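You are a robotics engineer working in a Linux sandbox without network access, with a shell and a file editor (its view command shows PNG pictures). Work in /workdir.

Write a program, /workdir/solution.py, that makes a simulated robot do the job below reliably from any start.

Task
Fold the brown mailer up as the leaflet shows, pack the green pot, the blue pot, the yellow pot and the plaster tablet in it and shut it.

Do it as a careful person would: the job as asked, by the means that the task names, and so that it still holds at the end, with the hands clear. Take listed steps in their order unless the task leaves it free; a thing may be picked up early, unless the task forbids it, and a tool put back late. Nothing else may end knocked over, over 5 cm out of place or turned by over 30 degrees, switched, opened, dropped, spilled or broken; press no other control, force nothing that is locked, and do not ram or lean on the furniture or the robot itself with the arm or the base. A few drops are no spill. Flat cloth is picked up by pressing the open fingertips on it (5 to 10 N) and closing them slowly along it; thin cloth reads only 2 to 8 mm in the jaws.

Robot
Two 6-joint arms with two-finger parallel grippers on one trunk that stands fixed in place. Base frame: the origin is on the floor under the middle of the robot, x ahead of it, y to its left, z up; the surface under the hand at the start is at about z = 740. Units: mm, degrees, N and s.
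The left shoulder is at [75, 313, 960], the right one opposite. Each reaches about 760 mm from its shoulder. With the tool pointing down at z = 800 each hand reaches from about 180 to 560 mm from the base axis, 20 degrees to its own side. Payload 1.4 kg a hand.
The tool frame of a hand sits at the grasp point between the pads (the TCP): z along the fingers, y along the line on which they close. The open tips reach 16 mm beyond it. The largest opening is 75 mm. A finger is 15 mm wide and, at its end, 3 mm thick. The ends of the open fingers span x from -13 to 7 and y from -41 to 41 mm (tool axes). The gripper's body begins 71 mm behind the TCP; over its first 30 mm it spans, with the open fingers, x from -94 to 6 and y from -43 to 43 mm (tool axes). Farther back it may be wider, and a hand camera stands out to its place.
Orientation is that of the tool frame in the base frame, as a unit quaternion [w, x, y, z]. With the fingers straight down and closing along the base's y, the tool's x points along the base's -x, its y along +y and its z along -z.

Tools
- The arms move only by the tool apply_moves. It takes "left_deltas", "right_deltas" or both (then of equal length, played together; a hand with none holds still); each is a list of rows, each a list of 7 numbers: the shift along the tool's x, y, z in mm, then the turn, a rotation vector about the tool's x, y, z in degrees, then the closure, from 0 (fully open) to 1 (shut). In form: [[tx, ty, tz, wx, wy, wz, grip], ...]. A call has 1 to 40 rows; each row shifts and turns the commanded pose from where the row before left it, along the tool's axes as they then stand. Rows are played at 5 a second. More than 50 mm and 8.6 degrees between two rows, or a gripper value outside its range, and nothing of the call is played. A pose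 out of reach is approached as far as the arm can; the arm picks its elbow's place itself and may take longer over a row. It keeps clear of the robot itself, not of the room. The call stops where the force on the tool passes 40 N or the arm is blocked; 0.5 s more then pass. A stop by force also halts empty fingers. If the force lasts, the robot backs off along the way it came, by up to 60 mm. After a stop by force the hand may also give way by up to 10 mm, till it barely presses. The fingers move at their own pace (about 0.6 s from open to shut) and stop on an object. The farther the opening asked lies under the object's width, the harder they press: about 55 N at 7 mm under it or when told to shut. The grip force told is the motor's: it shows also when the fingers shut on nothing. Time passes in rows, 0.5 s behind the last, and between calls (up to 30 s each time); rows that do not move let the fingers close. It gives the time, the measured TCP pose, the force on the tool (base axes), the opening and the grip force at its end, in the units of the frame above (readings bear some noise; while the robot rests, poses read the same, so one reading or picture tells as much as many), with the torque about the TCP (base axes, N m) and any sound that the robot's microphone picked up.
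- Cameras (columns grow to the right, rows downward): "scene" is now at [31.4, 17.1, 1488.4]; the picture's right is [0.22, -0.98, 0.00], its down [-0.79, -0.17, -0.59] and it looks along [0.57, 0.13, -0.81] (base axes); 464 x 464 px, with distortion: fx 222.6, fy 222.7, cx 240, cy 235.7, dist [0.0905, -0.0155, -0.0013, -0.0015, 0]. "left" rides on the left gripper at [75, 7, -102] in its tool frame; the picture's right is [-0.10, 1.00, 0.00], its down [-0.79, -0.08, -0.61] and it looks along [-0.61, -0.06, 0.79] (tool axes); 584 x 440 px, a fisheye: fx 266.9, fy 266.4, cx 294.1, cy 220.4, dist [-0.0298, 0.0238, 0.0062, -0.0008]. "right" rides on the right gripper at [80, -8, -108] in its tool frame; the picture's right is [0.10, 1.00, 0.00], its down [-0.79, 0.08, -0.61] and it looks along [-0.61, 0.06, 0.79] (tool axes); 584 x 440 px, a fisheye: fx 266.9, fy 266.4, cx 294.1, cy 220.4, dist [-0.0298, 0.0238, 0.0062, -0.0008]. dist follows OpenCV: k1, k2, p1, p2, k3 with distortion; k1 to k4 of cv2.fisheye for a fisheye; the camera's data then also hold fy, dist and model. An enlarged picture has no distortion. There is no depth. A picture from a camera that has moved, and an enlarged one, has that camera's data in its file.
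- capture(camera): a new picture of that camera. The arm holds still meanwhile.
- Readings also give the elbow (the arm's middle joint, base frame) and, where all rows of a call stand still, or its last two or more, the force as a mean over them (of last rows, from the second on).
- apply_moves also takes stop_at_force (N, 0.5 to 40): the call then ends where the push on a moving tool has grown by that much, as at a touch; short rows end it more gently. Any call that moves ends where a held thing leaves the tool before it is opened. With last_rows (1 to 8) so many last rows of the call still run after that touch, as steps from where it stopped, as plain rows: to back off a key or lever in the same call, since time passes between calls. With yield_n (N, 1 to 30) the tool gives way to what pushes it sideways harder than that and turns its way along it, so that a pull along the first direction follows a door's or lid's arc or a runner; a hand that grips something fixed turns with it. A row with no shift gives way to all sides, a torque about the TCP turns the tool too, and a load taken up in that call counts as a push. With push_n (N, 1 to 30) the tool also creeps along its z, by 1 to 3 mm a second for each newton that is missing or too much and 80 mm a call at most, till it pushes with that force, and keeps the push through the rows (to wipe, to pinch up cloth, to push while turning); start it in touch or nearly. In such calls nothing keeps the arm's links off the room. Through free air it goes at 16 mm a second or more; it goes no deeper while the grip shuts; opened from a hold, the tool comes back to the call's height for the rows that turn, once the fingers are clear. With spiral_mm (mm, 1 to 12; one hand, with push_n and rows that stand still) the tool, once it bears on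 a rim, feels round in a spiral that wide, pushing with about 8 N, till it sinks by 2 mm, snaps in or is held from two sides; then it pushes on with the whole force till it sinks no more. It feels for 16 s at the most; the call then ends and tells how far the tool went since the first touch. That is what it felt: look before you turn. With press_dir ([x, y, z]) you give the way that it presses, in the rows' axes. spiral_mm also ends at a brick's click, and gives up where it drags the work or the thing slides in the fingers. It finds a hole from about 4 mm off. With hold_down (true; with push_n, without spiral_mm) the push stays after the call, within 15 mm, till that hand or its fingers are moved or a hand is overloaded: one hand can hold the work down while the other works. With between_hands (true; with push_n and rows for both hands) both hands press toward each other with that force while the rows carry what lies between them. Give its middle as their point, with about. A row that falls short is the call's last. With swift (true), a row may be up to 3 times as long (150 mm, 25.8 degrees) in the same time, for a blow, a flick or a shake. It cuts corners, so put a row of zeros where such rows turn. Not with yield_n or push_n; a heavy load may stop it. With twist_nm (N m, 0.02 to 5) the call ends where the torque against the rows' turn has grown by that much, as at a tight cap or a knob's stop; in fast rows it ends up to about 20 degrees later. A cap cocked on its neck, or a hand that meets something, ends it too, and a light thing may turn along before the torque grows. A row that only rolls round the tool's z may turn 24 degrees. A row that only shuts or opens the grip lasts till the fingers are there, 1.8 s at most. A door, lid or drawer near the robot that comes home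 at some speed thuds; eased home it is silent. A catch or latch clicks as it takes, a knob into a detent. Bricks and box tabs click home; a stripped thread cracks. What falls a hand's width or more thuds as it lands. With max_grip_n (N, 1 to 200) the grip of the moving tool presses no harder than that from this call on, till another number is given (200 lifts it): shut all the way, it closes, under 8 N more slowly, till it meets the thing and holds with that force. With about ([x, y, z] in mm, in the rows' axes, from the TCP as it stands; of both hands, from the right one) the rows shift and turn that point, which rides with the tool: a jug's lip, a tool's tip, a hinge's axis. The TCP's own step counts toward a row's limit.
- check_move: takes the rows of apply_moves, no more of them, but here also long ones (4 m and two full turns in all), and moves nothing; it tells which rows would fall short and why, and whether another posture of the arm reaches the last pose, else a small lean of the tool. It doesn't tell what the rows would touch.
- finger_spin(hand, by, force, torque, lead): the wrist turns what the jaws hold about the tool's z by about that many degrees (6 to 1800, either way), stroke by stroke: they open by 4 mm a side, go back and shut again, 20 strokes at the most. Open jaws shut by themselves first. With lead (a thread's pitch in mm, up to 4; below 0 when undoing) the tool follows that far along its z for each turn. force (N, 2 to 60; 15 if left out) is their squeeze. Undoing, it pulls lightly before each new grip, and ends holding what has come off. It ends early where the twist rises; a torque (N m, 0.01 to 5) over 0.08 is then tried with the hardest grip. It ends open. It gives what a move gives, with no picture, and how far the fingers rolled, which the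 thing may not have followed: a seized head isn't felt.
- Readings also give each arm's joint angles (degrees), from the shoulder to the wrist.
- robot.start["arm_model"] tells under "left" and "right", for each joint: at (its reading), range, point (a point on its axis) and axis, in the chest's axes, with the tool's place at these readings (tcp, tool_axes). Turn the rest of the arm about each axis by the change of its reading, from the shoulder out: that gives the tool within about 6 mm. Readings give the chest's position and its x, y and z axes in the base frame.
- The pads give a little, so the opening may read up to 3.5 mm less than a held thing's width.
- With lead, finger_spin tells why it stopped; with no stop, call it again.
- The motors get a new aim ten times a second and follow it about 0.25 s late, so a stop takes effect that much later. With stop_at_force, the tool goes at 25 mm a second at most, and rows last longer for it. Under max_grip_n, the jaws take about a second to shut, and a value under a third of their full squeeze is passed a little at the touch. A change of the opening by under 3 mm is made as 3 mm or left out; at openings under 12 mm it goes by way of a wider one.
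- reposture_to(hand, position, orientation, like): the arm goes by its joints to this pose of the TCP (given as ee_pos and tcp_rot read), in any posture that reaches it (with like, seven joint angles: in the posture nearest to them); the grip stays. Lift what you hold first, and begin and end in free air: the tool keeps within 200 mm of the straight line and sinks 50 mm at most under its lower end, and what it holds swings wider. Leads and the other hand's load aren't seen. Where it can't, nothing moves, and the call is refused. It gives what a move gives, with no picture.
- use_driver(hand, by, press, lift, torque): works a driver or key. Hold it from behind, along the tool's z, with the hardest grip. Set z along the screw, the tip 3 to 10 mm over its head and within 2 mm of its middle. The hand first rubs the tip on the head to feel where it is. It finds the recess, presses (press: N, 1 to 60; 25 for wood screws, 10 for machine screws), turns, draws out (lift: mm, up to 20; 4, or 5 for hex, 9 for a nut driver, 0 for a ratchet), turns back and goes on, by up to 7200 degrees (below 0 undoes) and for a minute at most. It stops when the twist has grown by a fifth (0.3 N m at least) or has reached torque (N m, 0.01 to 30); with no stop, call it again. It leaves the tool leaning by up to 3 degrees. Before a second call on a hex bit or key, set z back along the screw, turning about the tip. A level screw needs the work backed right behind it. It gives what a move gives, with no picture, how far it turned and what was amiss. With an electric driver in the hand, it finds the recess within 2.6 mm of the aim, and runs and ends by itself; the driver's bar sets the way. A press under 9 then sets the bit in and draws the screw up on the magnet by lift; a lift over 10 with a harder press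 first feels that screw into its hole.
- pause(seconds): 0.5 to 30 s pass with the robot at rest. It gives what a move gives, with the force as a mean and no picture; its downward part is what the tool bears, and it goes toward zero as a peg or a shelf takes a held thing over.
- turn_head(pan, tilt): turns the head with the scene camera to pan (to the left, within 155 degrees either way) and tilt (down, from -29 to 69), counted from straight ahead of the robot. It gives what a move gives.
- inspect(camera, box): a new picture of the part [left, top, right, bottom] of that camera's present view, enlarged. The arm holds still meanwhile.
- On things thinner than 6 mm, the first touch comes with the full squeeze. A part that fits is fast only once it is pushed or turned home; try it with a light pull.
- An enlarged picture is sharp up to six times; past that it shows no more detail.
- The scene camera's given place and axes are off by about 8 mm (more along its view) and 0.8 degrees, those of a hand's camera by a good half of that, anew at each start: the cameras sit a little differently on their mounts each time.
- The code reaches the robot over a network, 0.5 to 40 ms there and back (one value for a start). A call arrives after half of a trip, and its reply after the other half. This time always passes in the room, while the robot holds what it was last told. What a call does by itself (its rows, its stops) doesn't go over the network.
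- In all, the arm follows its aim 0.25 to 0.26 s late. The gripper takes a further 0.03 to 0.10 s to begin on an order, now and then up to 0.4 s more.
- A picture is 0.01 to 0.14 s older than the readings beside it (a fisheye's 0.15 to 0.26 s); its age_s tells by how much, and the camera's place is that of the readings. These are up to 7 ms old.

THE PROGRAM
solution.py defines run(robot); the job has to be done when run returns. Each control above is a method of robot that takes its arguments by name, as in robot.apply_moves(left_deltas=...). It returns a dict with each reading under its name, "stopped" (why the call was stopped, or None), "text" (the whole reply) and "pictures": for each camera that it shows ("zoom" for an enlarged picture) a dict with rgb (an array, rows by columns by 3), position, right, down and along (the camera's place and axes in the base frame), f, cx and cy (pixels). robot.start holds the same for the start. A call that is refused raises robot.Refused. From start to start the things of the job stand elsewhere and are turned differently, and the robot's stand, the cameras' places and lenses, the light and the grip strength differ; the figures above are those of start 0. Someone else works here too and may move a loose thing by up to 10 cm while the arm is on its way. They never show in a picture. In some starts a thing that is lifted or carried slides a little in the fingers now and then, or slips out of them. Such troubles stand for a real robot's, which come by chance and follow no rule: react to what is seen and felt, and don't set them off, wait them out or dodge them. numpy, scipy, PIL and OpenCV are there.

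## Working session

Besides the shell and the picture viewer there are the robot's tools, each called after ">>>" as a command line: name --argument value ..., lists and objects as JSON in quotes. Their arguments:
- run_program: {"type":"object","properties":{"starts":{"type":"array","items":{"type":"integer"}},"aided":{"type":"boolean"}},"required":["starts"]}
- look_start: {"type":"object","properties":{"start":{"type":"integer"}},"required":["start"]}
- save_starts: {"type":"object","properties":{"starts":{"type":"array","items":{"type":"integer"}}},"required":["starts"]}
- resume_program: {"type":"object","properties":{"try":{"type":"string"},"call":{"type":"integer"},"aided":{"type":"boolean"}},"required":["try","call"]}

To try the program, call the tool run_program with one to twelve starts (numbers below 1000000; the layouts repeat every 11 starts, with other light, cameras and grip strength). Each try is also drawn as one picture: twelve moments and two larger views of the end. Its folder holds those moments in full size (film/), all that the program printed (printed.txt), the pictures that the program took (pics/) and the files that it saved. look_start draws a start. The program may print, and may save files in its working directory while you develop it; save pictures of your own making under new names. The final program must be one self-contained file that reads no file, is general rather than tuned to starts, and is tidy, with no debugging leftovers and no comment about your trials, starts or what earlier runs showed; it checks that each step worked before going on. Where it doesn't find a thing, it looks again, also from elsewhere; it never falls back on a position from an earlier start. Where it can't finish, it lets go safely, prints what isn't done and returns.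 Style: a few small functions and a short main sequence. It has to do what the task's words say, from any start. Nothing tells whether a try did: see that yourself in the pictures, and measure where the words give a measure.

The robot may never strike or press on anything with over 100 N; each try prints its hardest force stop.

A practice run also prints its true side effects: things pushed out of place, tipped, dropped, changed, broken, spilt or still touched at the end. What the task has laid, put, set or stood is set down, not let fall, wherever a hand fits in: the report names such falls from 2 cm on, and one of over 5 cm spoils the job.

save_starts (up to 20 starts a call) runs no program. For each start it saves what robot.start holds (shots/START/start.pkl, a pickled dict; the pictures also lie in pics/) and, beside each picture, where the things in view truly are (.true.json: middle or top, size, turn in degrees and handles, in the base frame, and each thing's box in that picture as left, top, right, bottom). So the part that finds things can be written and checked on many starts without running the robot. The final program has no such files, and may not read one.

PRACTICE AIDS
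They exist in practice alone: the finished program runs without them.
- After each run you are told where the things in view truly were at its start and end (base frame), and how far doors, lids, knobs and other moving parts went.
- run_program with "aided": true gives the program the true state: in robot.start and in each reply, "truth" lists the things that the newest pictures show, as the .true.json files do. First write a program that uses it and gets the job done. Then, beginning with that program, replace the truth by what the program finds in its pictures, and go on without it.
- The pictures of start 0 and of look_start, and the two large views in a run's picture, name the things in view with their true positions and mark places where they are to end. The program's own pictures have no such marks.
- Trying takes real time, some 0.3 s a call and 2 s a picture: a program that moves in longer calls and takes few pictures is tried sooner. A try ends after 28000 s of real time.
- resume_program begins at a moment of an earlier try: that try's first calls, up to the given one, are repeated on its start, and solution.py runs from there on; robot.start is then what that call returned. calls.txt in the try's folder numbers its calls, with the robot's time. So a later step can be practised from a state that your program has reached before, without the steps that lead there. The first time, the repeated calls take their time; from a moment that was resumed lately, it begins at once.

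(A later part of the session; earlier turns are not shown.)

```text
truly, at the start (base frame, mm): brown mailer middle [400.0, -27.0, 741.0], turned -118.0 degrees; green pot middle [348.0, 265.0, 754.0], turned 46.0 degrees; brown mailer inside top [404.0, -28.0, 743.0], turned -118.0 degrees; blue pot middle [561.0, 302.0, 754.0], turned 134.0 degrees; yellow pot middle [297.0, -377.0, 754.0], turned 50.0 degrees; plaster tablet middle [426.0, -240.0, 750.0], turned -130.0 degrees; brown mailer right front ear middle [279.0, -99.0, 741.0], turned to -0.0 degrees (shut 90.0, open 0.0); brown mailer right outer wall middle [340.0, -140.0, 741.0], turned to -0.0 degrees (shut 90.0, open 0.0); brown mailer right wall top middle [326.0, -166.0, 741.0], turned to 0.0 degrees (shut 90.0, open 0.0); brown mailer right inner wall middle [313.0, -191.0, 741.0], turned to 0.0 degrees (shut 90.0, open 0.0); brown mailer left front ear middle [392.0, 115.0, 741.0], turned to -0.0 degrees (shut 90.0, open 0.0); brown mailer front wall middle [334.0, 8.0, 741.0], turned to 0.0 degrees (shut 90.0, open 0.0); brown mailer right back ear middle [408.0, -168.0, 741.0], turned to 0.0 degrees (shut 90.0, open 0.0); brown mailer left outer wall middle [461.0, 87.0, 741.0], turned to -0.0 degrees (shut 90.0, open 0.0); brown mailer left wall top middle [474.0, 113.0, 741.0], turned to 0.0 degrees (shut 90.0, open 0.0); brown mailer back wall middle [466.0, -62.0, 741.0], turned to -0.0 degrees (shut 90.0, open 0.0)
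truly, at the end (base frame, mm): brown mailer middle [371.0, 9.0, 741.0], turned -108.0 degrees; tall blue weir middle [450.0, -450.0, 784.0], turned -90.0 degrees; low green weir middle [450.0, -410.0, 774.0], turned -90.0 degrees; middle yellow weir middle [450.0, -490.0, 779.0], turned -90.0 degrees; trap lid middle [338.0, -645.0, 753.0], turned -90.0 degrees; brown mailer right wall top middle [340.0, -87.0, 793.0], turned to 83.9 degrees (shut 90.0, open 0.0); brown mailer left wall top middle [402.0, 104.0, 792.0], turned to 94.1 degrees (shut 90.0, open 0.0); brown mailer left lid wing middle [398.0, 94.0, 809.0], turned to 99.9 degrees (shut 90.0, open 0.0); brown mailer right lid wing middle [343.0, -76.0, 809.0], turned to 98.3 degrees (shut 90.0, open 0.0); brown mailer right outer wall middle [339.0, -90.0, 767.0], turned to 89.5 degrees (shut 90.0, open 0.0); brown mailer left outer wall middle [403.0, 107.0, 767.0], turned to 89.5 degrees (shut 90.0, open 0.0); brown mailer right inner wall middle [342.0, -83.0, 769.0], turned to 95.3 degrees (shut 90.0, open 0.0); brown mailer left inner wall middle [401.0, 101.0, 767.0], turned to 85.0 degrees (shut 90.0, open 0.0); brown mailer right front ear middle [314.0, -78.0, 765.0], turned to 89.4 degrees (shut 90.0, open 0.0); trap tank middle [520.0, -659.0, 792.0], turned -90.0 degrees; brown mailer tuck flap middle [329.0, 22.0, 841.0], turned to 69.0 degrees (shut 90.0, open 0.0)
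truly, parts that move: brown mailer right front ear turns from 90 (shut) to 0 (open) degrees: -0 at the start, -0.5 to 172 on the way, 89.4 at the end; brown mailer right outer wall turns from 90 (shut) to 0 (open) degrees: -0 at the start, -0 to 90.8 on the way, 89.5 at the end; brown mailer right wall top turns from 90 (shut) to 0 (open) degrees: 0 at the start, 0 to 98 on the way, 83.9 at the end; brown mailer right inner wall turns from 90 (shut) to 0 (open) degrees: 0 at the start, 0 to 101.7 on the way, 95.3 at the end; brown mailer left front ear turns from 90 (shut) to 0 (open) degrees: -0 at the start, -0 to 172 on the way, 89.9 at the end; brown mailer front wall turns from 90 (shut) to 0 (open) degrees: 0 at the start, 0 to 91.4 on the way, 90.6 at the end; brown mailer right back ear turns from 90 (shut) to 0 (open) degrees: 0 at the start, 0 to 171.7 on the way, 89.4 at the end; brown mailer left outer wall turns from 90 (shut) to 0 (open) degrees: -0 at the start, -1.6 to 90.8 on the way, 89.5 at the end
shutting the lid: the lid is not shut
shutting the lid: a place is out of reach
shutting the lid: a place is out of reach
shutting the lid: a place is out of reach
Not done: shutting the lid

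start 117: the program ran to its end; ended at 797 s after 502 calls; force stops 0; side effects: none; picture: runs/108_start117/film.png
truly, at the start (base frame, mm): brown mailer middle [482.0, 59.0, 741.0], turned 135.0 degrees; green pot middle [510.0, 243.0, 754.0], turned 5.0 degrees; brown mailer inside top [479.0, 56.0, 743.0], turned 135.0 degrees; blue pot middle [626.0, 227.0, 754.0], turned -115.0 degrees; yellow pot middle [387.0, -287.0, 754.0], turned 50.0 degrees; plaster tablet middle [547.0, -275.0, 750.0], turned -179.0 degrees; tall blue weir middle [550.0, -500.0, 784.0], turned -90.0 degrees; low green weir middle [550.0, -460.0, 774.0], turned -90.0 degrees; middle yellow weir middle [550.0, -540.0, 779.0], turned -90.0 degrees; trap lid middle [438.0, -695.0, 753.0], turned -90.0 degrees; brown mailer right inner wall middle [349.0, 190.0, 741.0], turned to 0.0 degrees (shut 90.0, open 0.0); brown mailer right front ear middle [447.0, 196.0, 741.0], turned to -0.0 degrees (shut 90.0, open 0.0); brown mailer right wall top middle [369.0, 170.0, 741.0], turned to 0.0 degrees (shut 90.0, open 0.0); plate middle [730.0, 590.0, 831.0], turned 90.0 degrees; brown mailer right outer wall middle [390.0, 150.0, 741.0], turned to -0.0 degrees (shut 90.0, open 0.0); brown mailer tuck flap middle [329.0, -95.0, 741.0], turned to -0.0 degrees (shut 90.0, open 0.0)
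truly, at the end (base frame, mm): brown mailer middle [423.0, -47.0, 741.0], turned -97.0 degrees; green pot middle [413.0, -103.0, 757.0], turned -84.0 degrees; brown mailer inside top [427.0, -47.0, 743.0], turned -97.0 degrees; blue pot middle [424.0, -68.0, 757.0], turned 159.0 degrees; yellow pot middle [425.0, -32.0, 757.0], turned 124.0 degrees; plaster tablet middle [433.0, 2.0, 753.0], turned 172.0 degrees; low green weir middle [550.0, -460.0, 774.0], turned -90.0 degrees; tall blue weir middle [550.0, -500.0, 784.0], turned -90.0 degrees; brown mailer right wall top middle [410.0, -146.0, 793.0], turned to 80.7 degrees (shut 90.0, open 0.0); brown mailer right front ear middle [382.0, -142.0, 766.0], turned to 89.4 degrees (shut 90.0, open 0.0); brown mailer right outer wall middle [410.0, -149.0, 767.0], turned to 89.5 degrees (shut 90.0, open 0.0); middle yellow weir middle [550.0, -540.0, 779.0], turned -90.0 degrees; brown mailer right inner wall middle [410.0, -142.0, 769.0], turned to 98.4 degrees (shut 90.0, open 0.0); brown mailer right lid wing middle [412.0, -137.0, 772.0], turned to 93.8 degrees (shut 90.0, open 0.0); trap lid middle [438.0, -695.0, 753.0], turned -90.0 degrees; brown mailer left wall top middle [436.0, 53.0, 793.0], turned to 87.0 degrees (shut 90.0, open 0.0)
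truly, parts that move: brown mailer right inner wall turns from 90 (shut) to 0 (open) degrees: 0 at the start, 0 to 109.2 on the way, 98.4 at the end; brown mailer right front ear turns from 90 (shut) to 0 (open) degrees: -0 at the start, -0.6 to 172 on the way, 89.4 at the end; brown mailer right wall top turns from 90 (shut) to 0 (open) degrees: 0 at the start, 0 to 94.7 on the way, 80.7 at the end; brown mailer right outer wall turns from 90 (shut) to 0 (open) degrees: -0 at the start, -0 to 91.1 on the way, 89.5 at the end; brown mailer tuck flap turns from 90 (shut) to 0 (open) degrees: -0 at the start, -0.8 to 126.3 on the way, 88.2 at the end; brown mailer right back ear turns from 90 (shut) to 0 (open) degrees: 0 at the start, 0 to 172 on the way, 89.4 at the end; brown mailer right lid wing turns from 90 (shut) to 0 (open) degrees: 0 at the start, 0 to 162.6 on the way, 93.8 at the end; brown mailer left lid wing turns from 90 (shut) to 0 (open) degrees: 0 at the start, -0.4 to 167.1 on the way, 99.8 at the end
The mailer is folded, packed and shut.

start 118: the program ran to its end; ended at 783 s after 454 calls; force stops 0; side effects: none; picture: runs/108_start118/film.png
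truly, at the start (base frame, mm): brown mailer middle [362.0, 94.0, 741.0], turned -127.0 degrees; green pot middle [274.0, 293.0, 754.0], turned 148.0 degrees; brown mailer inside top [365.0, 92.0, 743.0], turned -127.0 degrees; blue pot middle [394.0, 297.0, 754.0], turned 88.0 degrees; yellow pot middle [589.0, -264.0, 754.0], turned 10.0 degrees; plaster tablet middle [337.0, -213.0, 750.0], turned 156.0 degrees; brown mailer right wall top middle [267.0, -33.0, 741.0], turned to 0.0 degrees (shut 90.0, open 0.0); brown mailer right inner wall middle [251.0, -55.0, 741.0], turned to 0.0 degrees (shut 90.0, open 0.0); brown mailer left front ear middle [375.0, 235.0, 741.0], turned to -0.0 degrees (shut 90.0, open 0.0); brown mailer right outer wall middle [285.0, -9.0, 741.0], turned to -0.0 degrees (shut 90.0, open 0.0); brown mailer right back ear middle [348.0, -47.0, 741.0], turned to 0.0 degrees (shut 90.0, open 0.0); brown mailer right front ear middle [231.0, 41.0, 741.0], turned to -0.0 degrees (shut 90.0, open 0.0); brown mailer left outer wall middle [439.0, 198.0, 741.0], turned to -0.0 degrees (shut 90.0, open 0.0); brown mailer left wall top middle [456.0, 221.0, 741.0], turned to 0.0 degrees (shut 90.0, open 0.0); brown mailer left inner wall middle [472.0, 243.0, 741.0], turned to 0.0 degrees (shut 90.0, open 0.0); brown mailer front wall middle [302.0, 138.0, 741.0], turned to 0.0 degrees (shut 90.0, open 0.0)
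truly, at the end (base frame, mm): brown mailer middle [398.0, 24.0, 741.0], turned -96.0 degrees; green pot middle [393.0, -38.0, 757.0], turned -21.0 degrees; brown mailer inside top [402.0, 23.0, 743.0], turned -96.0 degrees; blue pot middle [396.0, -1.0, 757.0], turned -5.0 degrees; yellow pot middle [402.0, 36.0, 757.0], turned 92.0 degrees; plaster tablet middle [404.0, 71.0, 753.0], turned 175.0 degrees; tall blue weir middle [450.0, -400.0, 784.0], turned -90.0 degrees; middle yellow weir middle [450.0, -440.0, 779.0], turned -90.0 degrees; low green weir middle [450.0, -360.0, 774.0], turned -90.0 degrees; trap lid middle [338.0, -595.0, 753.0], turned -90.0 degrees; brown mailer left wall top middle [409.0, 123.0, 792.0], turned to 94.2 degrees (shut 90.0, open 0.0); brown mailer left outer wall middle [409.0, 127.0, 767.0], turned to 89.5 degrees (shut 90.0, open 0.0); brown mailer left inner wall middle [408.0, 119.0, 767.0], turned to 84.9 degrees (shut 90.0, open 0.0); brown mailer left lid wing middle [408.0, 112.0, 772.0], turned to 100.3 degrees (shut 90.0, open 0.0); trap tank middle [520.0, -609.0, 792.0], turned -90.0 degrees; brown mailer right wall top middle [387.0, -76.0, 793.0], turned to 84.9 degrees (shut 90.0, open 0.0)
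truly, parts that move: brown mailer right wall top turns from 90 (shut) to 0 (open) degrees: 0 at the start, 0 to 97.2 on the way, 84.9 at the end; brown mailer right inner wall turns from 90 (shut) to 0 (open) degrees: 0 at the start, 0 to 105.7 on the way, 94.3 at the end; brown mailer left front ear turns from 90 (shut) to 0 (open) degrees: -0 at the start, -0 to 172 on the way, 89.4 at the end; brown mailer right outer wall turns from 90 (shut) to 0 (open) degrees: -0 at the start, -0 to 91.6 on the way, 89.5 at the end; brown mailer right back ear turns from 90 (shut) to 0 (open) degrees: 0 at the start, 0 to 172 on the way, 89.4 at the end; brown mailer right front ear turns from 90 (shut) to 0 (open) degrees: -0 at the start, -0.7 to 172 on the way, 89.4 at the end; brown mailer left outer wall turns from 90 (shut) to 0 (open) degrees: -0 at the start, -1.6 to 90.8 on the way, 89.5 at the end; brown mailer left wall top turns from 90 (shut) to 0 (open) degrees: 0 at the start, 0 to 98.1 on the way, 94.2 at the end
The mailer is folded, packed and shut.

start 119: the program ran to its end; ended at 1084 s after 604 calls; force stops 0; side effects: none; picture: runs/108_start119/film.png
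truly, at the start (base frame, mm): brown mailer middle [374.0, 130.0, 741.0], turned -73.0 degrees; green pot middle [277.0, 379.0, 754.0], turned 16.0 degrees; brown mailer inside top [378.0, 131.0, 743.0], turned -73.0 degrees; blue pot middle [415.0, 406.0, 754.0], turned 127.0 degrees; yellow pot middle [312.0, -234.0, 754.0], turned 88.0 degrees; plaster tablet middle [337.0, -110.0, 750.0], turned -118.0 degrees; brown mailer left inner wall middle [321.0, 308.0, 741.0], turned to 0.0 degrees (shut 90.0, open 0.0); brown mailer left wall top middle [329.0, 281.0, 741.0], turned to 0.0 degrees (shut 90.0, open 0.0); brown mailer right front ear middle [339.0, -7.0, 741.0], turned to -0.0 degrees (shut 90.0, open 0.0); brown mailer left front ear middle [269.0, 225.0, 741.0], turned to -0.0 degrees (shut 90.0, open 0.0); brown mailer left outer wall middle [337.0, 254.0, 741.0], turned to -0.0 degrees (shut 90.0, open 0.0); brown mailer front wall middle [303.0, 109.0, 741.0], turned to 0.0 degrees (shut 90.0, open 0.0); brown mailer left back ear middle [409.0, 267.0, 741.0], turned to 0.0 degrees (shut 90.0, open 0.0); brown mailer right outer wall middle [411.0, 6.0, 741.0], turned to -0.0 degrees (shut 90.0, open 0.0); brown mailer right wall top middle [419.0, -21.0, 741.0], turned to 0.0 degrees (shut 90.0, open 0.0); brown mailer right inner wall middle [427.0, -48.0, 741.0], turned to 0.0 degrees (shut 90.0, open 0.0)
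truly, at the end (base frame, mm): brown mailer middle [409.0, 25.0, 742.0], turned -96.0 degrees; brown mailer inside top [413.0, 24.0, 743.0], turned -96.0 degrees; middle yellow weir middle [450.0, -390.0, 779.0], turned -90.0 degrees; tall blue weir middle [450.0, -350.0, 784.0], turned -90.0 degrees; trap lid middle [338.0, -545.0, 753.0], turned -90.0 degrees; low green weir middle [450.0, -310.0, 774.0], turned -90.0 degrees; brown mailer left lid wing middle [421.0, 132.0, 801.0], turned to -25.8 degrees (shut 90.0, open 0.0); brown mailer left wall top middle [420.0, 124.0, 792.0], turned to 95.3 degrees (shut 90.0, open 0.0); trap tank middle [520.0, -559.0, 792.0], turned -90.0 degrees; brown mailer left outer wall middle [420.0, 128.0, 767.0], turned to 89.4 degrees (shut 90.0, open 0.0); brown mailer left inner wall middle [419.0, 120.0, 767.0], turned to 83.9 degrees (shut 90.0, open 0.0); brown mailer right wall top middle [398.0, -75.0, 793.0], turned to 83.4 degrees (shut 90.0, open 0.0); brown mailer right front ear middle [369.0, -72.0, 766.0], turned to 89.4 degrees (shut 90.0, open 0.0); brown mailer right outer wall middle [397.0, -78.0, 767.0], turned to 89.5 degrees (shut 90.0, open 0.0); brown mailer right inner wall middle [398.0, -71.0, 769.0], turned to 95.7 degrees (shut 90.0, open 0.0); brown mailer right lid wing middle [399.0, -65.0, 775.0], turned to 94.5 degrees (shut 90.0, open 0.0)
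truly, parts that move: brown mailer left inner wall turns from 90 (shut) to 0 (open) degrees: 0 at the start, 0 to 104.2 on the way, 83.9 at the end; brown mailer left wall top turns from 90 (shut) to 0 (open) degrees: 0 at the start, -0.1 to 98.4 on the way, 95.3 at the end; brown mailer right front ear turns from 90 (shut) to 0 (open) degrees: -0 at the start, -0 to 172 on the way, 89.4 at the end; brown mailer left front ear turns from 90 (shut) to 0 (open) degrees: -0 at the start, -0 to 172 on the way, 89.4 at the end; brown mailer left outer wall turns from 90 (shut) to 0 (open) degrees: -0 at the start, -1.7 to 90.8 on the way, 89.4 at the end; brown mailer front wall turns from 90 (shut) to 0 (open) degrees: 0 at the start, 0 to 89.6 on the way, 89.4 at the end; brown mailer left back ear turns from 90 (shut) to 0 (open) degrees: 0 at the start, -5.9 to 172 on the way, 89.4 at the end; brown mailer right outer wall turns from 90 (shut) to 0 (open) degrees: -0 at the start, -0 to 90.8 on the way, 89.5 at the end
shutting the lid: the left wing does not stand right
shutting the lid: the lid is not shut
shutting the lid: the lid does not open again
shutting the lid: the lid does not open again
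Not done: shutting the lid

start 120: the program ran to its end; ended at 1149 s after 692 calls; force stops 0; side effects: none; picture: runs/108_start120/film.png
truly, at the start (base frame, mm): brown mailer middle [557.0, -10.0, 741.0], turned 61.0 degrees; green pot middle [452.0, 253.0, 754.0], turned 21.0 degrees; brown mailer inside top [553.0, -8.0, 743.0], turned 61.0 degrees; blue pot middle [337.0, 216.0, 754.0], turned 168.0 degrees; yellow pot middle [463.0, -281.0, 754.0], turned 83.0 degrees; plaster tablet middle [375.0, -225.0, 750.0], turned -108.0 degrees; brown mailer tuck flap middle [367.0, 95.0, 741.0], turned to -0.0 degrees (shut 90.0, open 0.0); brown mailer lid middle [428.0, 61.0, 741.0], turned to -0.0 degrees (shut 90.0, open 0.0); brown mailer left lid wing middle [374.0, -35.0, 741.0], turned to 0.0 degrees (shut 90.0, open 0.0); brown mailer left back ear middle [434.0, -80.0, 741.0], turned to 0.0 degrees (shut 90.0, open 0.0); brown mailer right lid wing middle [481.0, 158.0, 741.0], turned to 0.0 degrees (shut 90.0, open 0.0); brown mailer left inner wall middle [466.0, -173.0, 741.0], turned to 0.0 degrees (shut 90.0, open 0.0); brown mailer left wall top middle [480.0, -148.0, 741.0], turned to 0.0 degrees (shut 90.0, open 0.0); brown mailer back wall middle [492.0, 26.0, 741.0], turned to -0.0 degrees (shut 90.0, open 0.0); brown mailer left outer wall middle [494.0, -123.0, 741.0], turned to -0.0 degrees (shut 90.0, open 0.0); brown mailer right back ear middle [552.0, 131.0, 741.0], turned to 0.0 degrees (shut 90.0, open 0.0)
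truly, at the end (base frame, mm): brown mailer middle [397.0, -43.0, 742.0], turned -93.0 degrees; brown mailer inside top [401.0, -43.0, 743.0], turned -93.0 degrees; low green weir middle [500.0, -460.0, 774.0], turned -90.0 degrees; tall blue weir middle [500.0, -500.0, 784.0], turned -90.0 degrees; middle yellow weir middle [500.0, -540.0, 779.0], turned -90.0 degrees; brown mailer right wall top middle [391.0, -143.0, 793.0], turned to 82.8 degrees (shut 90.0, open 0.0); brown mailer right front ear middle [363.0, -142.0, 766.0], turned to 89.4 degrees (shut 90.0, open 0.0); brown mailer right outer wall middle [391.0, -147.0, 767.0], turned to 89.5 degrees (shut 90.0, open 0.0); brown mailer right inner wall middle [392.0, -140.0, 769.0], turned to 96.3 degrees (shut 90.0, open 0.0); brown mailer right lid wing middle [392.0, -133.0, 775.0], turned to 95.5 degrees (shut 90.0, open 0.0); trap lid middle [388.0, -695.0, 753.0], turned -90.0 degrees; brown mailer left lid wing middle [403.0, 65.0, 801.0], turned to -25.9 degrees (shut 90.0, open 0.0); brown mailer left wall top middle [402.0, 57.0, 792.0], turned to 95.1 degrees (shut 90.0, open 0.0); brown mailer left front ear middle [374.0, 58.0, 766.0], turned to 89.4 degrees (shut 90.0, open 0.0); brown mailer left outer wall middle [402.0, 60.0, 767.0], turned to 89.4 degrees (shut 90.0, open 0.0); brown mailer lid middle [398.0, -43.0, 793.0], turned to 88.5 degrees (shut 90.0, open 0.0)
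truly, parts that move: brown mailer tuck flap turns from 90 (shut) to 0 (open) degrees: -0 at the start, -1.3 to 128.4 on the way, 90.8 at the end; brown mailer lid turns from 90 (shut) to 0 (open) degrees: -0 at the start, -1.4 to 89.7 on the way, 88.5 at the end; brown mailer left lid wing turns from 90 (shut) to 0 (open) degrees: 0 at the start, -44.2 to 92.4 on the way, -25.9 at the end; brown mailer left back ear turns from 90 (shut) to 0 (open) degrees: 0 at the start, -6.1 to 172 on the way, 89.5 at the end; brown mailer right lid wing turns from 90 (shut) to 0 (open) degrees: 0 at the start, 0 to 166.8 on the way, 95.5 at the end; brown mailer left inner wall turns from 90 (shut) to 0 (open) degrees: 0 at the start, 0 to 108.9 on the way, 84 at the end; brown mailer left wall top turns from 90 (shut) to 0 (open) degrees: 0 at the start, 0 to 97.9 on the way, 95.1 at the end; brown mailer back wall turns from 90 (shut) to 0 (open) degrees: -0 at the start, -0.1 to 140.6 on the way, 90.3 at the end
shutting the lid: the left wing does not stand right
shutting the lid: the lid is not shut
shutting the lid: the arms were in each other's way
letting go: the arms were in each other's way
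shutting the lid: the arms were in each other's way
letting go: the arms were in each other's way
Not done: shutting the lid
```

```bash
cd /workdir; for s in 116 119 120; do echo "# $s"; awk '{printf "%s:%d:%s ",$1,$2,substr($4,1,3)}' runs/108_start$s/calls.txt | tr ' ' '\n' | grep -n "pau\|rep" | cut -d: -f2- | tail -48 | tr '\n' ' '; echo; ls runs/108_start$s/pics/*.png | sed 's/.*\///; s/.png//' | tail -100 | tr '\n' ' '; echo; done; cat runs/108_start120/pics/$(ls runs/108_start120/pics | grep json | tail -1) | cut -c1-600
```

```text
# 116
98:185:pau 107:208:pau 116:225:pau 127:248:pau 146:292:pau 155:308:pau 306:554:pau 327:597:pau 343:623:pau 399:693:pau 412:710:rep 413:711:rep 414:712:rep 415:713:rep 442:772:rep 443:773:rep 444:774:rep 447:781:rep 472:840:rep 473:841:rep 474:842:rep 477:849:rep 502:909:rep 503:909:rep 504:910:rep 507:917:rep 
300_right 301_zoom 309_zoom 310_zoom 311_zoom 313_zoom 314_zoom 316_right 318_right 323_right 324_zoom 332_zoom 333_zoom 334_zoom 336_left 337_zoom 340_zoom 342_right 343_zoom 352_zoom 353_zoom 355_right 356_zoom 359_zoom 362_left 363_zoom 374_right 375_zoom 391_right 392_zoom 400_right 401_zoom 403_right 404_zoom 407_left 408_zoom 410_left 411_zoom 415_right 416_zoom 418_right 419_zoom 421_right 422_zoom 424_right 425_zoom 429_right 430_zoom 432_right 433_zoom 441_right 442_zoom 450_right 451_zoom 452_scene 453_zoom 455_right 456_zoom 457_right 463_zoom 465_left 466_zoom 469_right 470_zoom 474_right 475_zoom 476_scene 477_zoom 479_right 480_zoom 481_right 483_zoom 485_left 486_zoom 496_zoom 498_left 499_zoom 503_right 504_zoom 507_right 508_zoom 510_right 511_zoom 512_right 514_zoom 516_left 517_zoom 528_zoom 530_left 531_zoom 534_right 535_zoom 539_right 540_zoom 542_right 543_zoom 544_right 546_zoom 548_left 549_zoom 
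# 119
116:208:pau 125:232:pau 134:248:pau 145:272:pau 164:315:pau 173:331:pau 330:575:pau 349:615:pau 364:636:pau 390:664:rep 391:665:rep 392:666:rep 395:673:rep 439:769:pau 456:792:pau 510:852:pau 521:870:rep 522:871:rep 523:871:rep 524:872:rep 552:951:pau 557:964:rep 558:965:rep 559:966:rep 562:972:rep 592:1057:pau 597:1070:rep 598:1071:rep 599:1071:rep 602:1078:rep 
369_zoom 377_zoom 378_zoom 380_right 381_zoom 384_zoom 387_left 388_zoom 397_right 398_zoom 413_right 414_zoom 422_right 423_zoom 425_right 426_zoom 428_right 429_zoom 431_right 432_zoom 434_left 435_zoom 445_zoom 447_left 448_zoom 452_right 453_zoom 455_zoom 456_zoom 458_left 459_zoom 462_zoom 472_zoom 473_zoom 475_right 476_zoom 479_zoom 481_left 482_zoom 492_right 493_zoom 509_right 510_zoom 518_right 519_zoom 521_right 522_zoom 524_left 525_zoom 527_left 528_zoom 533_right 534_zoom 536_right 537_zoom 539_right 540_zoom 542_right 543_zoom 545_right 546_zoom 548_right 549_zoom 556_right 557_zoom 565_right 566_zoom 569_right 570_zoom 571_right 577_zoom 579_left 580_zoom 583_right 584_zoom 589_right 590_zoom 592_right 593_zoom 594_right 596_zoom 598_left 599_zoom 608_right 609_zoom 619_zoom 621_left 622_zoom 625_right 626_zoom 631_right 632_zoom 634_right 635_zoom 636_right 638_zoom 640_left 641_zoom 650_right 651_zoom 
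# 120
183:270:pau 192:294:pau 201:311:pau 212:334:pau 231:378:pau 240:394:pau 412:662:pau 431:702:pau 446:725:pau 475:752:rep 476:753:rep 477:754:rep 480:761:rep 524:872:pau 542:897:pau 598:961:pau 609:979:rep 610:980:rep 611:980:rep 612:981:rep 640:1047:rep 641:1047:rep 642:1048:rep 643:1049:rep 646:1057:rep 648:1059:rep 649:1060:rep 650:1061:rep 680:1128:rep 681:1129:rep 682:1129:rep 683:1130:rep 686:1138:rep 688:1140:rep 689:1141:rep 690:1142:rep 
461_zoom 463_right 464_zoom 467_zoom 470_left 471_zoom 480_right 481_zoom 496_right 497_zoom 505_right 506_zoom 508_right 509_zoom 511_right 512_zoom 514_right 515_zoom 517_right 518_zoom 520_left 521_zoom 531_zoom 533_left 534_zoom 537_right 538_zoom 541_zoom 542_zoom 544_left 545_zoom 548_zoom 557_zoom 558_zoom 560_right 561_zoom 564_zoom 567_left 568_zoom 577_right 578_zoom 595_right 596_zoom 605_right 606_zoom 608_right 609_zoom 611_left 612_zoom 614_left 615_zoom 619_right 620_zoom 622_right 623_zoom 625_right 626_zoom 628_right 629_zoom 631_right 632_zoom 634_right 635_zoom 644_right 645_zoom 654_right 655_zoom 657_right 658_zoom 659_right 665_zoom 667_left 668_zoom 672_right 673_zoom 676_right 677_zoom 678_scene 679_zoom 681_right 682_zoom 683_right 685_zoom 687_left 688_zoom 706_zoom 708_left 709_zoom 713_right 714_zoom 717_right 718_zoom 719_scene 720_zoom 722_right 723_zoom 724_right 726_zoom 728_left 729_zoom 
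{"position": [26.1, 0.0, 1480.7], "right": [0.0005, -1.0, 0.0], "down": [-0.8649, -0.0004, -0.502], "along": [0.502, 0.0003, -0.8649], "f": 1106.5, "cx": 164.8, "cy": 186.8, "age_s": 0.021}
```

```bash
cd /workdir && cat src/i_shut.py
```

```text
from h_fold import *

# ---------------------------------------------------------------- packing and shutting

BERTHS = dict(zip(THINGS, ((50, 55), (9, 19), (-27, -15), (-61, -48))))      # where along the tray each is lowered, and slid to
LID_HINGE = vec(0, 48.5, 52.7)


def straighten(rig):
    """Slides the tray back to its place."""
    rig.look()
    work, hand = work_places(rig)[2], rig.hands[L if rig.mailer.pose.p[1] > -100 else R]
    off = rig.mailer.pose.minus(work)
    if np.abs(off[:2]).max() > 15 or abs(off[5]) > 4:
        hold_front(rig, hand, 30, 55)
        hand.insist(*(rig.holder.at(0, 87, 2, between(rig.mailer.pose, work, t)) for t in (.3, .6, .85, 1, 1)))
        rig.mailer, rig.holder.frame = Mailer(work, rig.mailer.angles), work
        release(rig, 87)
        rig.look()


def in_tray(rig, name):
    middle = rig.mailer.pose.p
    score, thing = find_thing(rig.from_head(grid(middle, 130, 130).reshape(-1, 3)), name, middle, 110, shade=1)
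    return score > .4 and (np.abs(rig.mailer.pose.inv()(thing.p)[:2]) < (90, 45)).all()


def put_in(rig, name):
    """Brings a thing round the lid's wing and lowers it into the tray, with the wrist leaning away from the lid.

    It passes over the wall with room to spare, as it may have slid down between the fingers."""
    hand, held = pick(rig, name, search(rig, [name])[name])
    side, (above, berth), way = SIGN[hand.h], BERTHS[name], rig.load.way
    start, yaw = rig.mailer.pose.inv()(way[0][0]), yaw_of(rig.mailer.pose) - side * 92

    def at(u, v, z):
        foot = rig.mailer.pose((u, v, z))
        aim = carrying(hand, held, foot, yaw)
        return aim._replace(pose=aim.pose.moved(np.r_[NONE, 8 * rig.mailer.pose.Q[:, 0]], foot))

    stops = [(rig.mailer.pose((side * 240, start[1], 0)), way[0][1]), (rig.mailer.pose((side * 235, -35, 0)), yaw)]
    for stop in stops if abs(start[0]) < 235 and start[1] > -10 else stops[1:]:
        carry(hand, held, *stop)
        way.append(stop)
    hand.go(at(side * 190, -25, 84), at(above, -6, 84), step=25)
    rig.look(hand)
    require(hand.width() > 20, f'the {name} slipped out')
    beyond = hand.insist(at(above, 3, 70)) * (1, 1, 0)
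    hand.go(*(shifted(at(above, 3, z), beyond) for z in (40, 22, 14)), step=9)
    beyond = hand.insist(at(berth, 3, 13), beyond=beyond, step=6) * (1, 1, 0)
    hand.go(*(shifted(at(berth, 3, z), beyond) for z in (12, 7, 2)), step=9)
    rig.load = None
    hand.let_go(hand.width() + 9, 0, vec(0, -6, 75))
    hand.go(shifted(hand.aim, rig.mailer.pose.Q @ (side * 200 - berth, -40, 20)), step=30, leeway=50)


def pack(rig, name):
    straighten(rig)
    if not in_tray(rig, name):
        put_in(rig, name)
        require(in_tray(rig, name), f'the {name} is not in the tray')


def flap_aim(hand, u, angle, width, back=0, press=0, hinge=(50, 147)):
    """Jaws on the tuck flap, which leans forward by an angle."""
    Q = wall_tool(90 - angle, 30)
    return hand.at(vec(u, *hinge) + 17 * slope(90 - angle) - back * Q[:, 2], Q, width, -press * Z)


def hold_lid(rig, hand, u):
    """Pinches the flap and stands the lid upright."""
    def at(width, back):
        angles = rig.mailer.angles
        angle = lid_tilt(angles) + angles['flap']
        Q = wall_tool(90 - np.clip(angle, back / 4, 70), 30)
        return hand.at(rig.mailer.place('lid', u, 194.4) + 17 * slope(90 - angle) - back * wall_tool(90 - angle, 30)[:, 2], Q, width)

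    rig.look()
    hand.travel(at(42, 70))
    rig.look(hand)
    hand.go(at(42, 65), at(42, 40), *(at(w, 0) for w in (42, 26, 15, 7, 0, 0)), step=20)
    require(1 < hand.width() < 5, 'the lid is not in the hand')
    flap = min(50, rig.mailer.angles['flap']) * (rig.mailer.angles['flap'] > 20)
    hand.go(flap_aim(hand, u, flap, 0), flap_aim(hand, u, flap, 0, press=6), step=8)
    rig.look(expect={'lid': 90 - rig.mailer.angles['back'], 'flap': flap})


def wing_aim(hand, u, v, width=45, force=NONE, z=98):
    """The place is that of the front finger."""
    return hand.at((u, v, z), end_tool(33, 8), width, vec(*force, 0)[:3], finger=-Y)


def pinch_wing(rig, hand):
    """A finger sweeps the wing round from behind, and the jaws press it flat against the lid."""
    hand.travel(wing_aim(hand, 195, 72, z=140))
    rig.look(hand)
    hand.go(wing_aim(hand, 155, 70, z=110), wing_aim(hand, 121, 67), step=20)
    hand.go(*(wing_aim(hand, u, v, 45, force) for u, v, *force in
              ((121, 40, 0, -2.5), (119, 27, -1, -2.5), (111, 19, -2.5, -1.5), (99, 17, -3, 0), (85, 20, -3, 1), (76, 26, -2, 2))), step=10)
    beyond = hand.insist(wing_aim(hand, 74, 27, 36, (-2, 2))) @ rig.mailer.pose.Q[:, 0] * rig.mailer.pose.Q[:, 0]
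    hand.go(*(shifted(wing_aim(hand, 74, v, w, (0, 0, -press)), beyond) for v, w, press in ((29, 26, 0), (34, 17, 0), (39, 8, 0), (39, 8, 4))), step=10)
    rig.mailer.angles[hand.h + ' wing'] = 165


def leave_wing(rig, hand):
    hand.go(*(wing_aim(hand, *stop) for stop in ((75, 35, 18), (77, 29, 30), (83, 21, 40), (108, 17))),
            wing_aim(hand, 143, 17, z=118), wing_aim(hand, 215, 10, z=150), step=20)
    rig.mailer.angles[hand.h + ' wing'] = 98


def fold_wing(rig, h):
    """Leaflet 6: one wing."""
    name, holder = h + ' wing', rig.hands[OTHER[h]]
    straighten(rig)
    hold_lid(rig, holder, 35)
    pinch_wing(rig, rig.hands[h])
    rig.wait(3)
    leave_wing(rig, rig.hands[h])
    holder.let_go(30, 60, vec(90, 0, 35))
    require(rig.look(doubt={name: (0, 130)})[name] > 83, f'the {name} does not stay in')


def lid_aim(hand, lid, flap, pitch, spare=1, press=0, r=33):
    """One finger is behind the lid and one on the flap, which they hold folded; pitch is the hand's, forward."""
    edge = LID_HINGE + 35 * X + 94 * slope(90 - lid)
    p, behind = edge + r * slope(90 - lid - flap) - 2.5 * slope(-lid - flap), slope(180 - lid)
    width = (edge + 1.5 * behind - p) @ behind / (slope(180 - pitch) @ behind) + spare
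    return hand.at(p, wall_tool(90 - pitch, 28), width, press * slope(-min(90, lid + flap)), finger=-Y)


def crease_flap(rig, hand):
    """Leaflet 6: bends the flap forward as far as the wrist goes, and lets go of it."""
    hand.go(*(flap_aim(hand, 45, a, 0, press=5, hinge=(50 + a / 25, 147)) for a in np.linspace(rig.mailer.angles['flap'], 74, 8)))
    rig.wait(3)
    hand.go(*(flap_aim(hand, 45, *stop) for stop in ((63, 0), (52, 0), (42, 0), (42, 22), (42, 22), (42, 22, 50), (42, 22, 80))), step=25)


def press_flap(rig, hand):
    """Presses the creased flap down level, with the other finger behind the lid. Gives how far beyond its aim the hand has to go."""
    hand.travel(shifted(lid_aim(hand, 0, 10, 0, 36), rig.mailer.pose.Q @ (25, 0, 40)))
    angles = rig.look(hand, {'flap': 50}, {'flap': (0, 80)})
    require(angles['flap'] > 25, 'the flap does not stay bent')
    lid = np.clip(lid_tilt(angles) + 1, 0, 10)
    hand.go(lid_aim(hand, lid, 10, 0, 36), lid_aim(hand, lid, 30, 0, 24), step=11)
    aims = [lid_aim(hand, max(lid + 1, flap / 16), flap, 0, spare, press, 35) for flap, spare, press in
            ((50, 16, 1.5), (66, 10, 4), (80, 7, 5), (90, 4, 5), (96, 3, 5))]
    beyond = hand.insist(*aims) * Z
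    hand.go(shifted(aims[-1], beyond + 4 * rig.mailer.pose.Q[:, 1]), step=6)
    return beyond


def soften_flap(rig, hand):
    """Folds the flap well beyond a right angle and lets it spring back: a stiff one cannot be set to an angle."""
    press_flap(rig, hand)
    for _ in range(12):
        if hand.tip()[2] > 122:
            hand.go(shifted(hand.aim, -4 * Z), step=5)
    rig.wait(2)
    hand.let_go(70, 0, 70 * Z)


def fold_flap(rig, hand):
    """Takes the flap between the fingers. With a smaller angle their press tips the lid forward, with a larger one the wing is trapped."""
    beyond = press_flap(rig, hand)
    for _ in range(10):
        short = 109.5 - rig.look(hand, {'flap': 106}, {'flap': (35, 135)})['flap']
        if abs(short) < 3.6:
            return beyond
        require(-9 < short < 30, 'the flap is not held as it should be')
        hand.go(shifted(hand.aim, np.clip(.6 * short, -6, 2.5) * (.5 * rig.mailer.pose.Q[:, 1] - Z)), step=5)
    raise Trouble('the flap does not follow the finger')


def bear_on_wall(rig, v, width):
    """The left hand's fingertips press on the top of the left wall, which keeps the box from sliding."""
    hand = rig.hands[L]

    def at(u, z, press=0):
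        return hand.at((u, v, z), end_tool(45, 0), width, -press * Z)

    hand.travel(at(150, 105))
    rig.look(hand)
    beyond = hand.insist(at(115, 78), at(98, 69), step=20) * (1, 1, 0)
    hand.go(*(shifted(at(97, *stop), beyond) for stop in ((63,), (57,), (55, 14))), step=10)


def lid_tilt(angles):
    return angles['back'] + angles['lid'] - 90


def lower_lid(rig, hand, beyond):
    """Leaflet 7: leads the flap in behind the front wall. The hand's way is mended by how the lid and the flap are seen to follow."""
    def at(lid):
        return lid_aim(hand, lid, 110 + lid / 5, np.interp(lid, (0, 22, 48, 69), (0, 14, 35, 47)), press=4, r=38 - lid / 14)

    bear_on_wall(rig, -28, 26)
    rig.look(hand)
    rig.lid_bent, mend = True, NONE
    for lid in (10, 16, 23, 31, 40):
        beyond = hand.insist(shifted(at(lid), mend), beyond=beyond) * (1, 0, 1)
        angles = rig.look(hand, {'lid': rig.mailer.angles['lid'] + 7, 'flap': 118}, {'lid': (lid - 24, lid + 12), 'flap': (105, 135)})
        require(rig.mailer.pose.p[0] > rig.table.front + 28, 'the box slides')
        tilt = lid_tilt(angles)
        on, out = rig.mailer.pose.Q @ slope(-tilt), rig.mailer.pose.Q @ slope(90 - tilt)
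        ahead = np.clip((hand.pose().p - at(tilt).pose.p - mend) @ on, -mend @ on, 8)
        mend = mend + .6 * ahead * on + np.clip((angles['flap'] - 117) / 4, -2.5, 2.5) * out
    for lid in (49, 57, 64, 69):
        beyond = hand.insist(shifted(at(lid), mend), beyond=vec(max(5, beyond[0]), 0, beyond[2]))
    rig.look(hand, {'lid': 69}, {'lid': (45, 80), 'flap': (105, 135)})
    rig.hands[L].let_go(26, 100)


def press_lid(rig, hand):
    """Leaflet 7: the rear finger presses the lid home while the front one leaves the flap."""
    def on_top(lid, press=0, pitch=0, width=70, r=68, rise=0):
        p = LID_HINGE + (35, 0, rise) + r * slope(90 - lid) - 2 * slope(-lid)
        return hand.at(p, wall_tool(90 - pitch, 28), width, -press * Z, finger=Y)

    _, v, z = rig.mailer.pose.inv()(hand.pose()(fingertip(hand.pose().Q, hand.width(), rig.mailer.pose.Q[:, 1]))) - LID_HINGE
    felt, r = np.clip(np.degrees(np.arctan2(-v, z)), 69, 78), np.clip(np.hypot(v, z), 55, 72)
    hand.go(on_top(felt + 2, 4, 35, 39, (r + 68) / 2), on_top(felt + 5, 4, 20, 43), on_top(felt + 9, 4, 5, 50), step=10)
    hand.go(on_top(87, 5), on_top(92, 7), on_top(93, 10), step=6)
    rig.wait(5)
    hand.go(*(on_top(90, rise=rise) for rise in (0, 30, 100)))
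    rig.mailer.angles.update({'lid': 91, 'flap': 90, 'left wing': 95, 'right wing': 95})


def reopen(rig):
    """Bends a lid that has not stayed shut upright again, by a finger under its flap, while the other hand holds the tray down."""
    left, right = rig.hands[L], rig.hands[R]

    def under(angle, u=74):
        _, v, z = LID_HINGE + 108 * slope(90 - angle)
        return side_aim(right, u, z, 50, 0, v=v)

    rig.look(expect={'lid': 45, 'flap': 70}, doubt={'lid': (10, 80), 'flap': (40, 90)})
    bear_on_wall(rig, -2, 66)
    right.travel(under(85, 160))
    right.go(under(85, 110), *map(under, range(85, -26, -10)), step=12, leeway=40)
    rig.wait(3)
    right.go(under(0), under(25), under(40), under(45, 160))
    left.let_go(66, 100)
    rig.lid_bent = rig.look(right, {'lid': 10, 'flap': 50}, {'lid': (-15, 60), 'flap': (10, 90)})['lid'] > 25
    require(not rig.lid_bent, 'the lid does not open again')


def lid_is_shut(rig):
    """Seen from the side, in line with the front wall, no card may stand out over the box or in front of it."""
    hand = rig.hands[R]
    rig.hands[L].home()
    for _ in range(2):
        hand.travel(hand.at((190, -48, 130), wall_tool(90, 30), OPEN))
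        rig.look(hand)
    view = rig.from_hand(hand)
    hand.home()
    lines = np.linspace((-92, -45, 66), (-92, 45, 66), 30), np.linspace((-60, -63, 14), (60, -63, 14), 30)
    return all((sample(view.brown, view.project(rig.mailer.pose(P))[None]) > .55).mean() < .15 for P in lines)


def shut(rig):
    """Leaflet 6 and 7: the left wing, the flap, and the lid."""
    left, right = rig.hands[L], rig.hands[R]
    if rig.lid_bent:
        if lid_is_shut(rig):
            return
        reopen(rig)
    if rig.tries:
        (straighten if rig.mailer.angles['right wing'] > 80 else partial(fold_wing, h=R))(rig)
    hold_lid(rig, right, 45)
    pinch_wing(rig, left)
    crease_flap(rig, right)
    soften_flap(rig, right)
    beyond = fold_flap(rig, right)
    leave_wing(rig, left)
    require(78 < rig.look(left, doubt={'left wing': (40, 160)})['left wing'] < 135, 'the left wing does not stand right')
    lower_lid(rig, right, beyond)
    press_lid(rig, right)
    require(lid_is_shut(rig), 'the lid is not shut')
```

```bash
cd /workdir && cat src/j_main.py && wc -l src/*.py && cat mont.py
```

```text
from i_shut import *

# ---------------------------------------------------------------- the job

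def put_back(rig):
    """Returns a thing that is still in a hand to where it came from."""
    load, rig.load = rig.load, None
    if load and load.hand.width() > 20:
        hand, held, way = load
        hand.go(carrying(hand, held, (hand.pose() @ held).p * (1, 1, 0) + (TABLE + 70) * Z, bearing(hand.aim.pose.Q[:, 1])))
        for stop in way[::-1]:
            carry(hand, held, *stop, 70)
        set_down(rig, hand, held, *way[0])


def lower_mailer(rig):
    """Sets the mailer down if the holder has it lifted."""
    holder, rig.holder = rig.holder, None
    if holder and holder.hand.width() > 1 and holder.hand.pose().p[2] > TABLE + 60:
        holder.go((45, 75, 0), (20, 85, 0), (0, 85, 5))


def succeeds(rig, what, action):
    try:
        action()
        return True
    except (Trouble, rig.robot.Refused) as trouble:
        print(f'{what}: {trouble}')
        return False


def make_safe(rig):
    """Sets down what the hands hold and takes them clear; if that fails, by a steeper way."""
    first, second = sorted(rig.hands.values(), key=lambda hand: any(user and user.hand is hand for user in (rig.holder, rig.load)))
    for hand in first, second:
        hand.slacken()
    for back in (80, 0, 40):
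        actions = partial(first.withdraw, back), partial(put_back, rig), partial(lower_mailer, rig), partial(second.withdraw, back)
        if all([succeeds(rig, 'letting go', action) for action in actions]):
            return


def measure_anew(rig, hinges):
    """Measures hinges that a failed step may have moved: with the head, and with the hand on their side."""
    doubt = dict.fromkeys(hinges, (0, 125))
    rig.look(expect={name: min(rig.mailer.angles[name], rest) for name, rest in WALLS.items() if name in hinges}, doubt=doubt)
    for h, hand in rig.hands.items():
        if any(name.startswith(h) for name in hinges):
            hand.travel(hand.at((265, -5, 85), side_tool(45, 25), 0, frame=work_places(rig)[1]))
            rig.look(hand, doubt=doubt)
            hand.home()


def attempt(rig, what, step, hinges):
    """Tries a step a few times."""
    def once():
        if rig.tries and hinges:
            measure_anew(rig, hinges)
        step(rig)

    for rig.tries in range(4):
        if succeeds(rig, what, once):
            return True
        make_safe(rig)
    return False


WALLS = {'back': 68, 'front': 46}     # as they spring back
STEPS = [('finding the mailer', survey, []),
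         ('making room', clear_table, []),
         ('raising the front and back walls', raise_walls, [*WALLS]),
         ('folding the right ears in', partial(fold_ears, h=R), [*WALLS, 'right front ear', 'right back ear']),
         ('creasing the right wall', crease_side, [*WALLS, 'right outer']),
         ('folding the left ears in', partial(fold_ears, h=L), [*WALLS, 'left front ear', 'left back ear']),
         ('rolling the right wall over', roll_right, [*WALLS, 'right outer', 'right top', 'right inner']),
         ('rolling the left wall over', roll_left, ['left outer', 'left top', 'left inner']),
         *[(f'packing the {name}', partial(pack, name=name), ['lid']) for name in THINGS],
         ('folding the right wing', partial(fold_wing, h=R), ['lid', 'flap', 'right wing']),
         ('shutting the lid', shut, ['lid', 'flap', 'right wing', 'left wing'])]


def run(robot):
    rig = Rig(robot)
    for i, step in enumerate(STEPS):
        if not attempt(rig, *step):
            print('Not done:', '; '.join(what for what, _, _ in STEPS[i:]))
            return
    print('The mailer is folded, packed and shut.')
   85 src/a_geom.py
  162 src/b_card.py
  159 src/c_see.py
   99 src/d_arm.py
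   99 src/e_find.py
  260 src/f_move.py
  291 src/g_lay.py
  322 src/h_fold.py
  278 src/i_shut.py
   88 src/j_main.py
 1843 total
import sys
from PIL import Image, ImageDraw
def mont(files,out,cols=3,scale=1.0):
    ims=[Image.open(f).convert('RGB') for f in files]
    ims=[i.resize((int(i.width*scale),int(i.height*scale)),Image.LANCZOS) for i in ims]
    w=max(i.width for i in ims);h=max(i.height for i in ims)
    rows=(len(ims)+cols-1)//cols
    W=Image.new('RGB',(w*cols,h*rows))
    for k,i in enumerate(ims):
        ImageDraw.Draw(i).text((3,3),files[k].split('/')[-1],fill=(255,255,0))
        W.paste(i,((k%cols)*w,(k//cols)*h))
    W.save(out)
if __name__=='__main__':
    mont(sys.argv[4:],sys.argv[1],int(sys.argv[2]),float(sys.argv[3]))
```

```bash
cd /workdir && ls runs/108_start120/pics | grep png | awk -F_ '$1>=455 && $1<=530' | tr '\n' ' '; P=runs/108_start120/pics; python3 mont.py m.png 3 0.9 $P/463_right.png $P/467_zoom.png $P/470_left.png $P/471_zoom.png $P/480_right.png $P/481_zoom.png $P/496_right.png $P/520_left.png $P/521_zoom.png
```

```text
460_zoom.png 461_zoom.png 463_right.png 464_zoom.png 467_zoom.png 470_left.png 471_zoom.png 480_right.png 481_zoom.png 496_right.png 497_zoom.png 505_right.png 506_zoom.png 508_right.png 509_zoom.png 511_right.png 512_zoom.png 514_right.png 515_zoom.png 517_right.png 518_zoom.png 520_left.png 521_zoom.png 
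```

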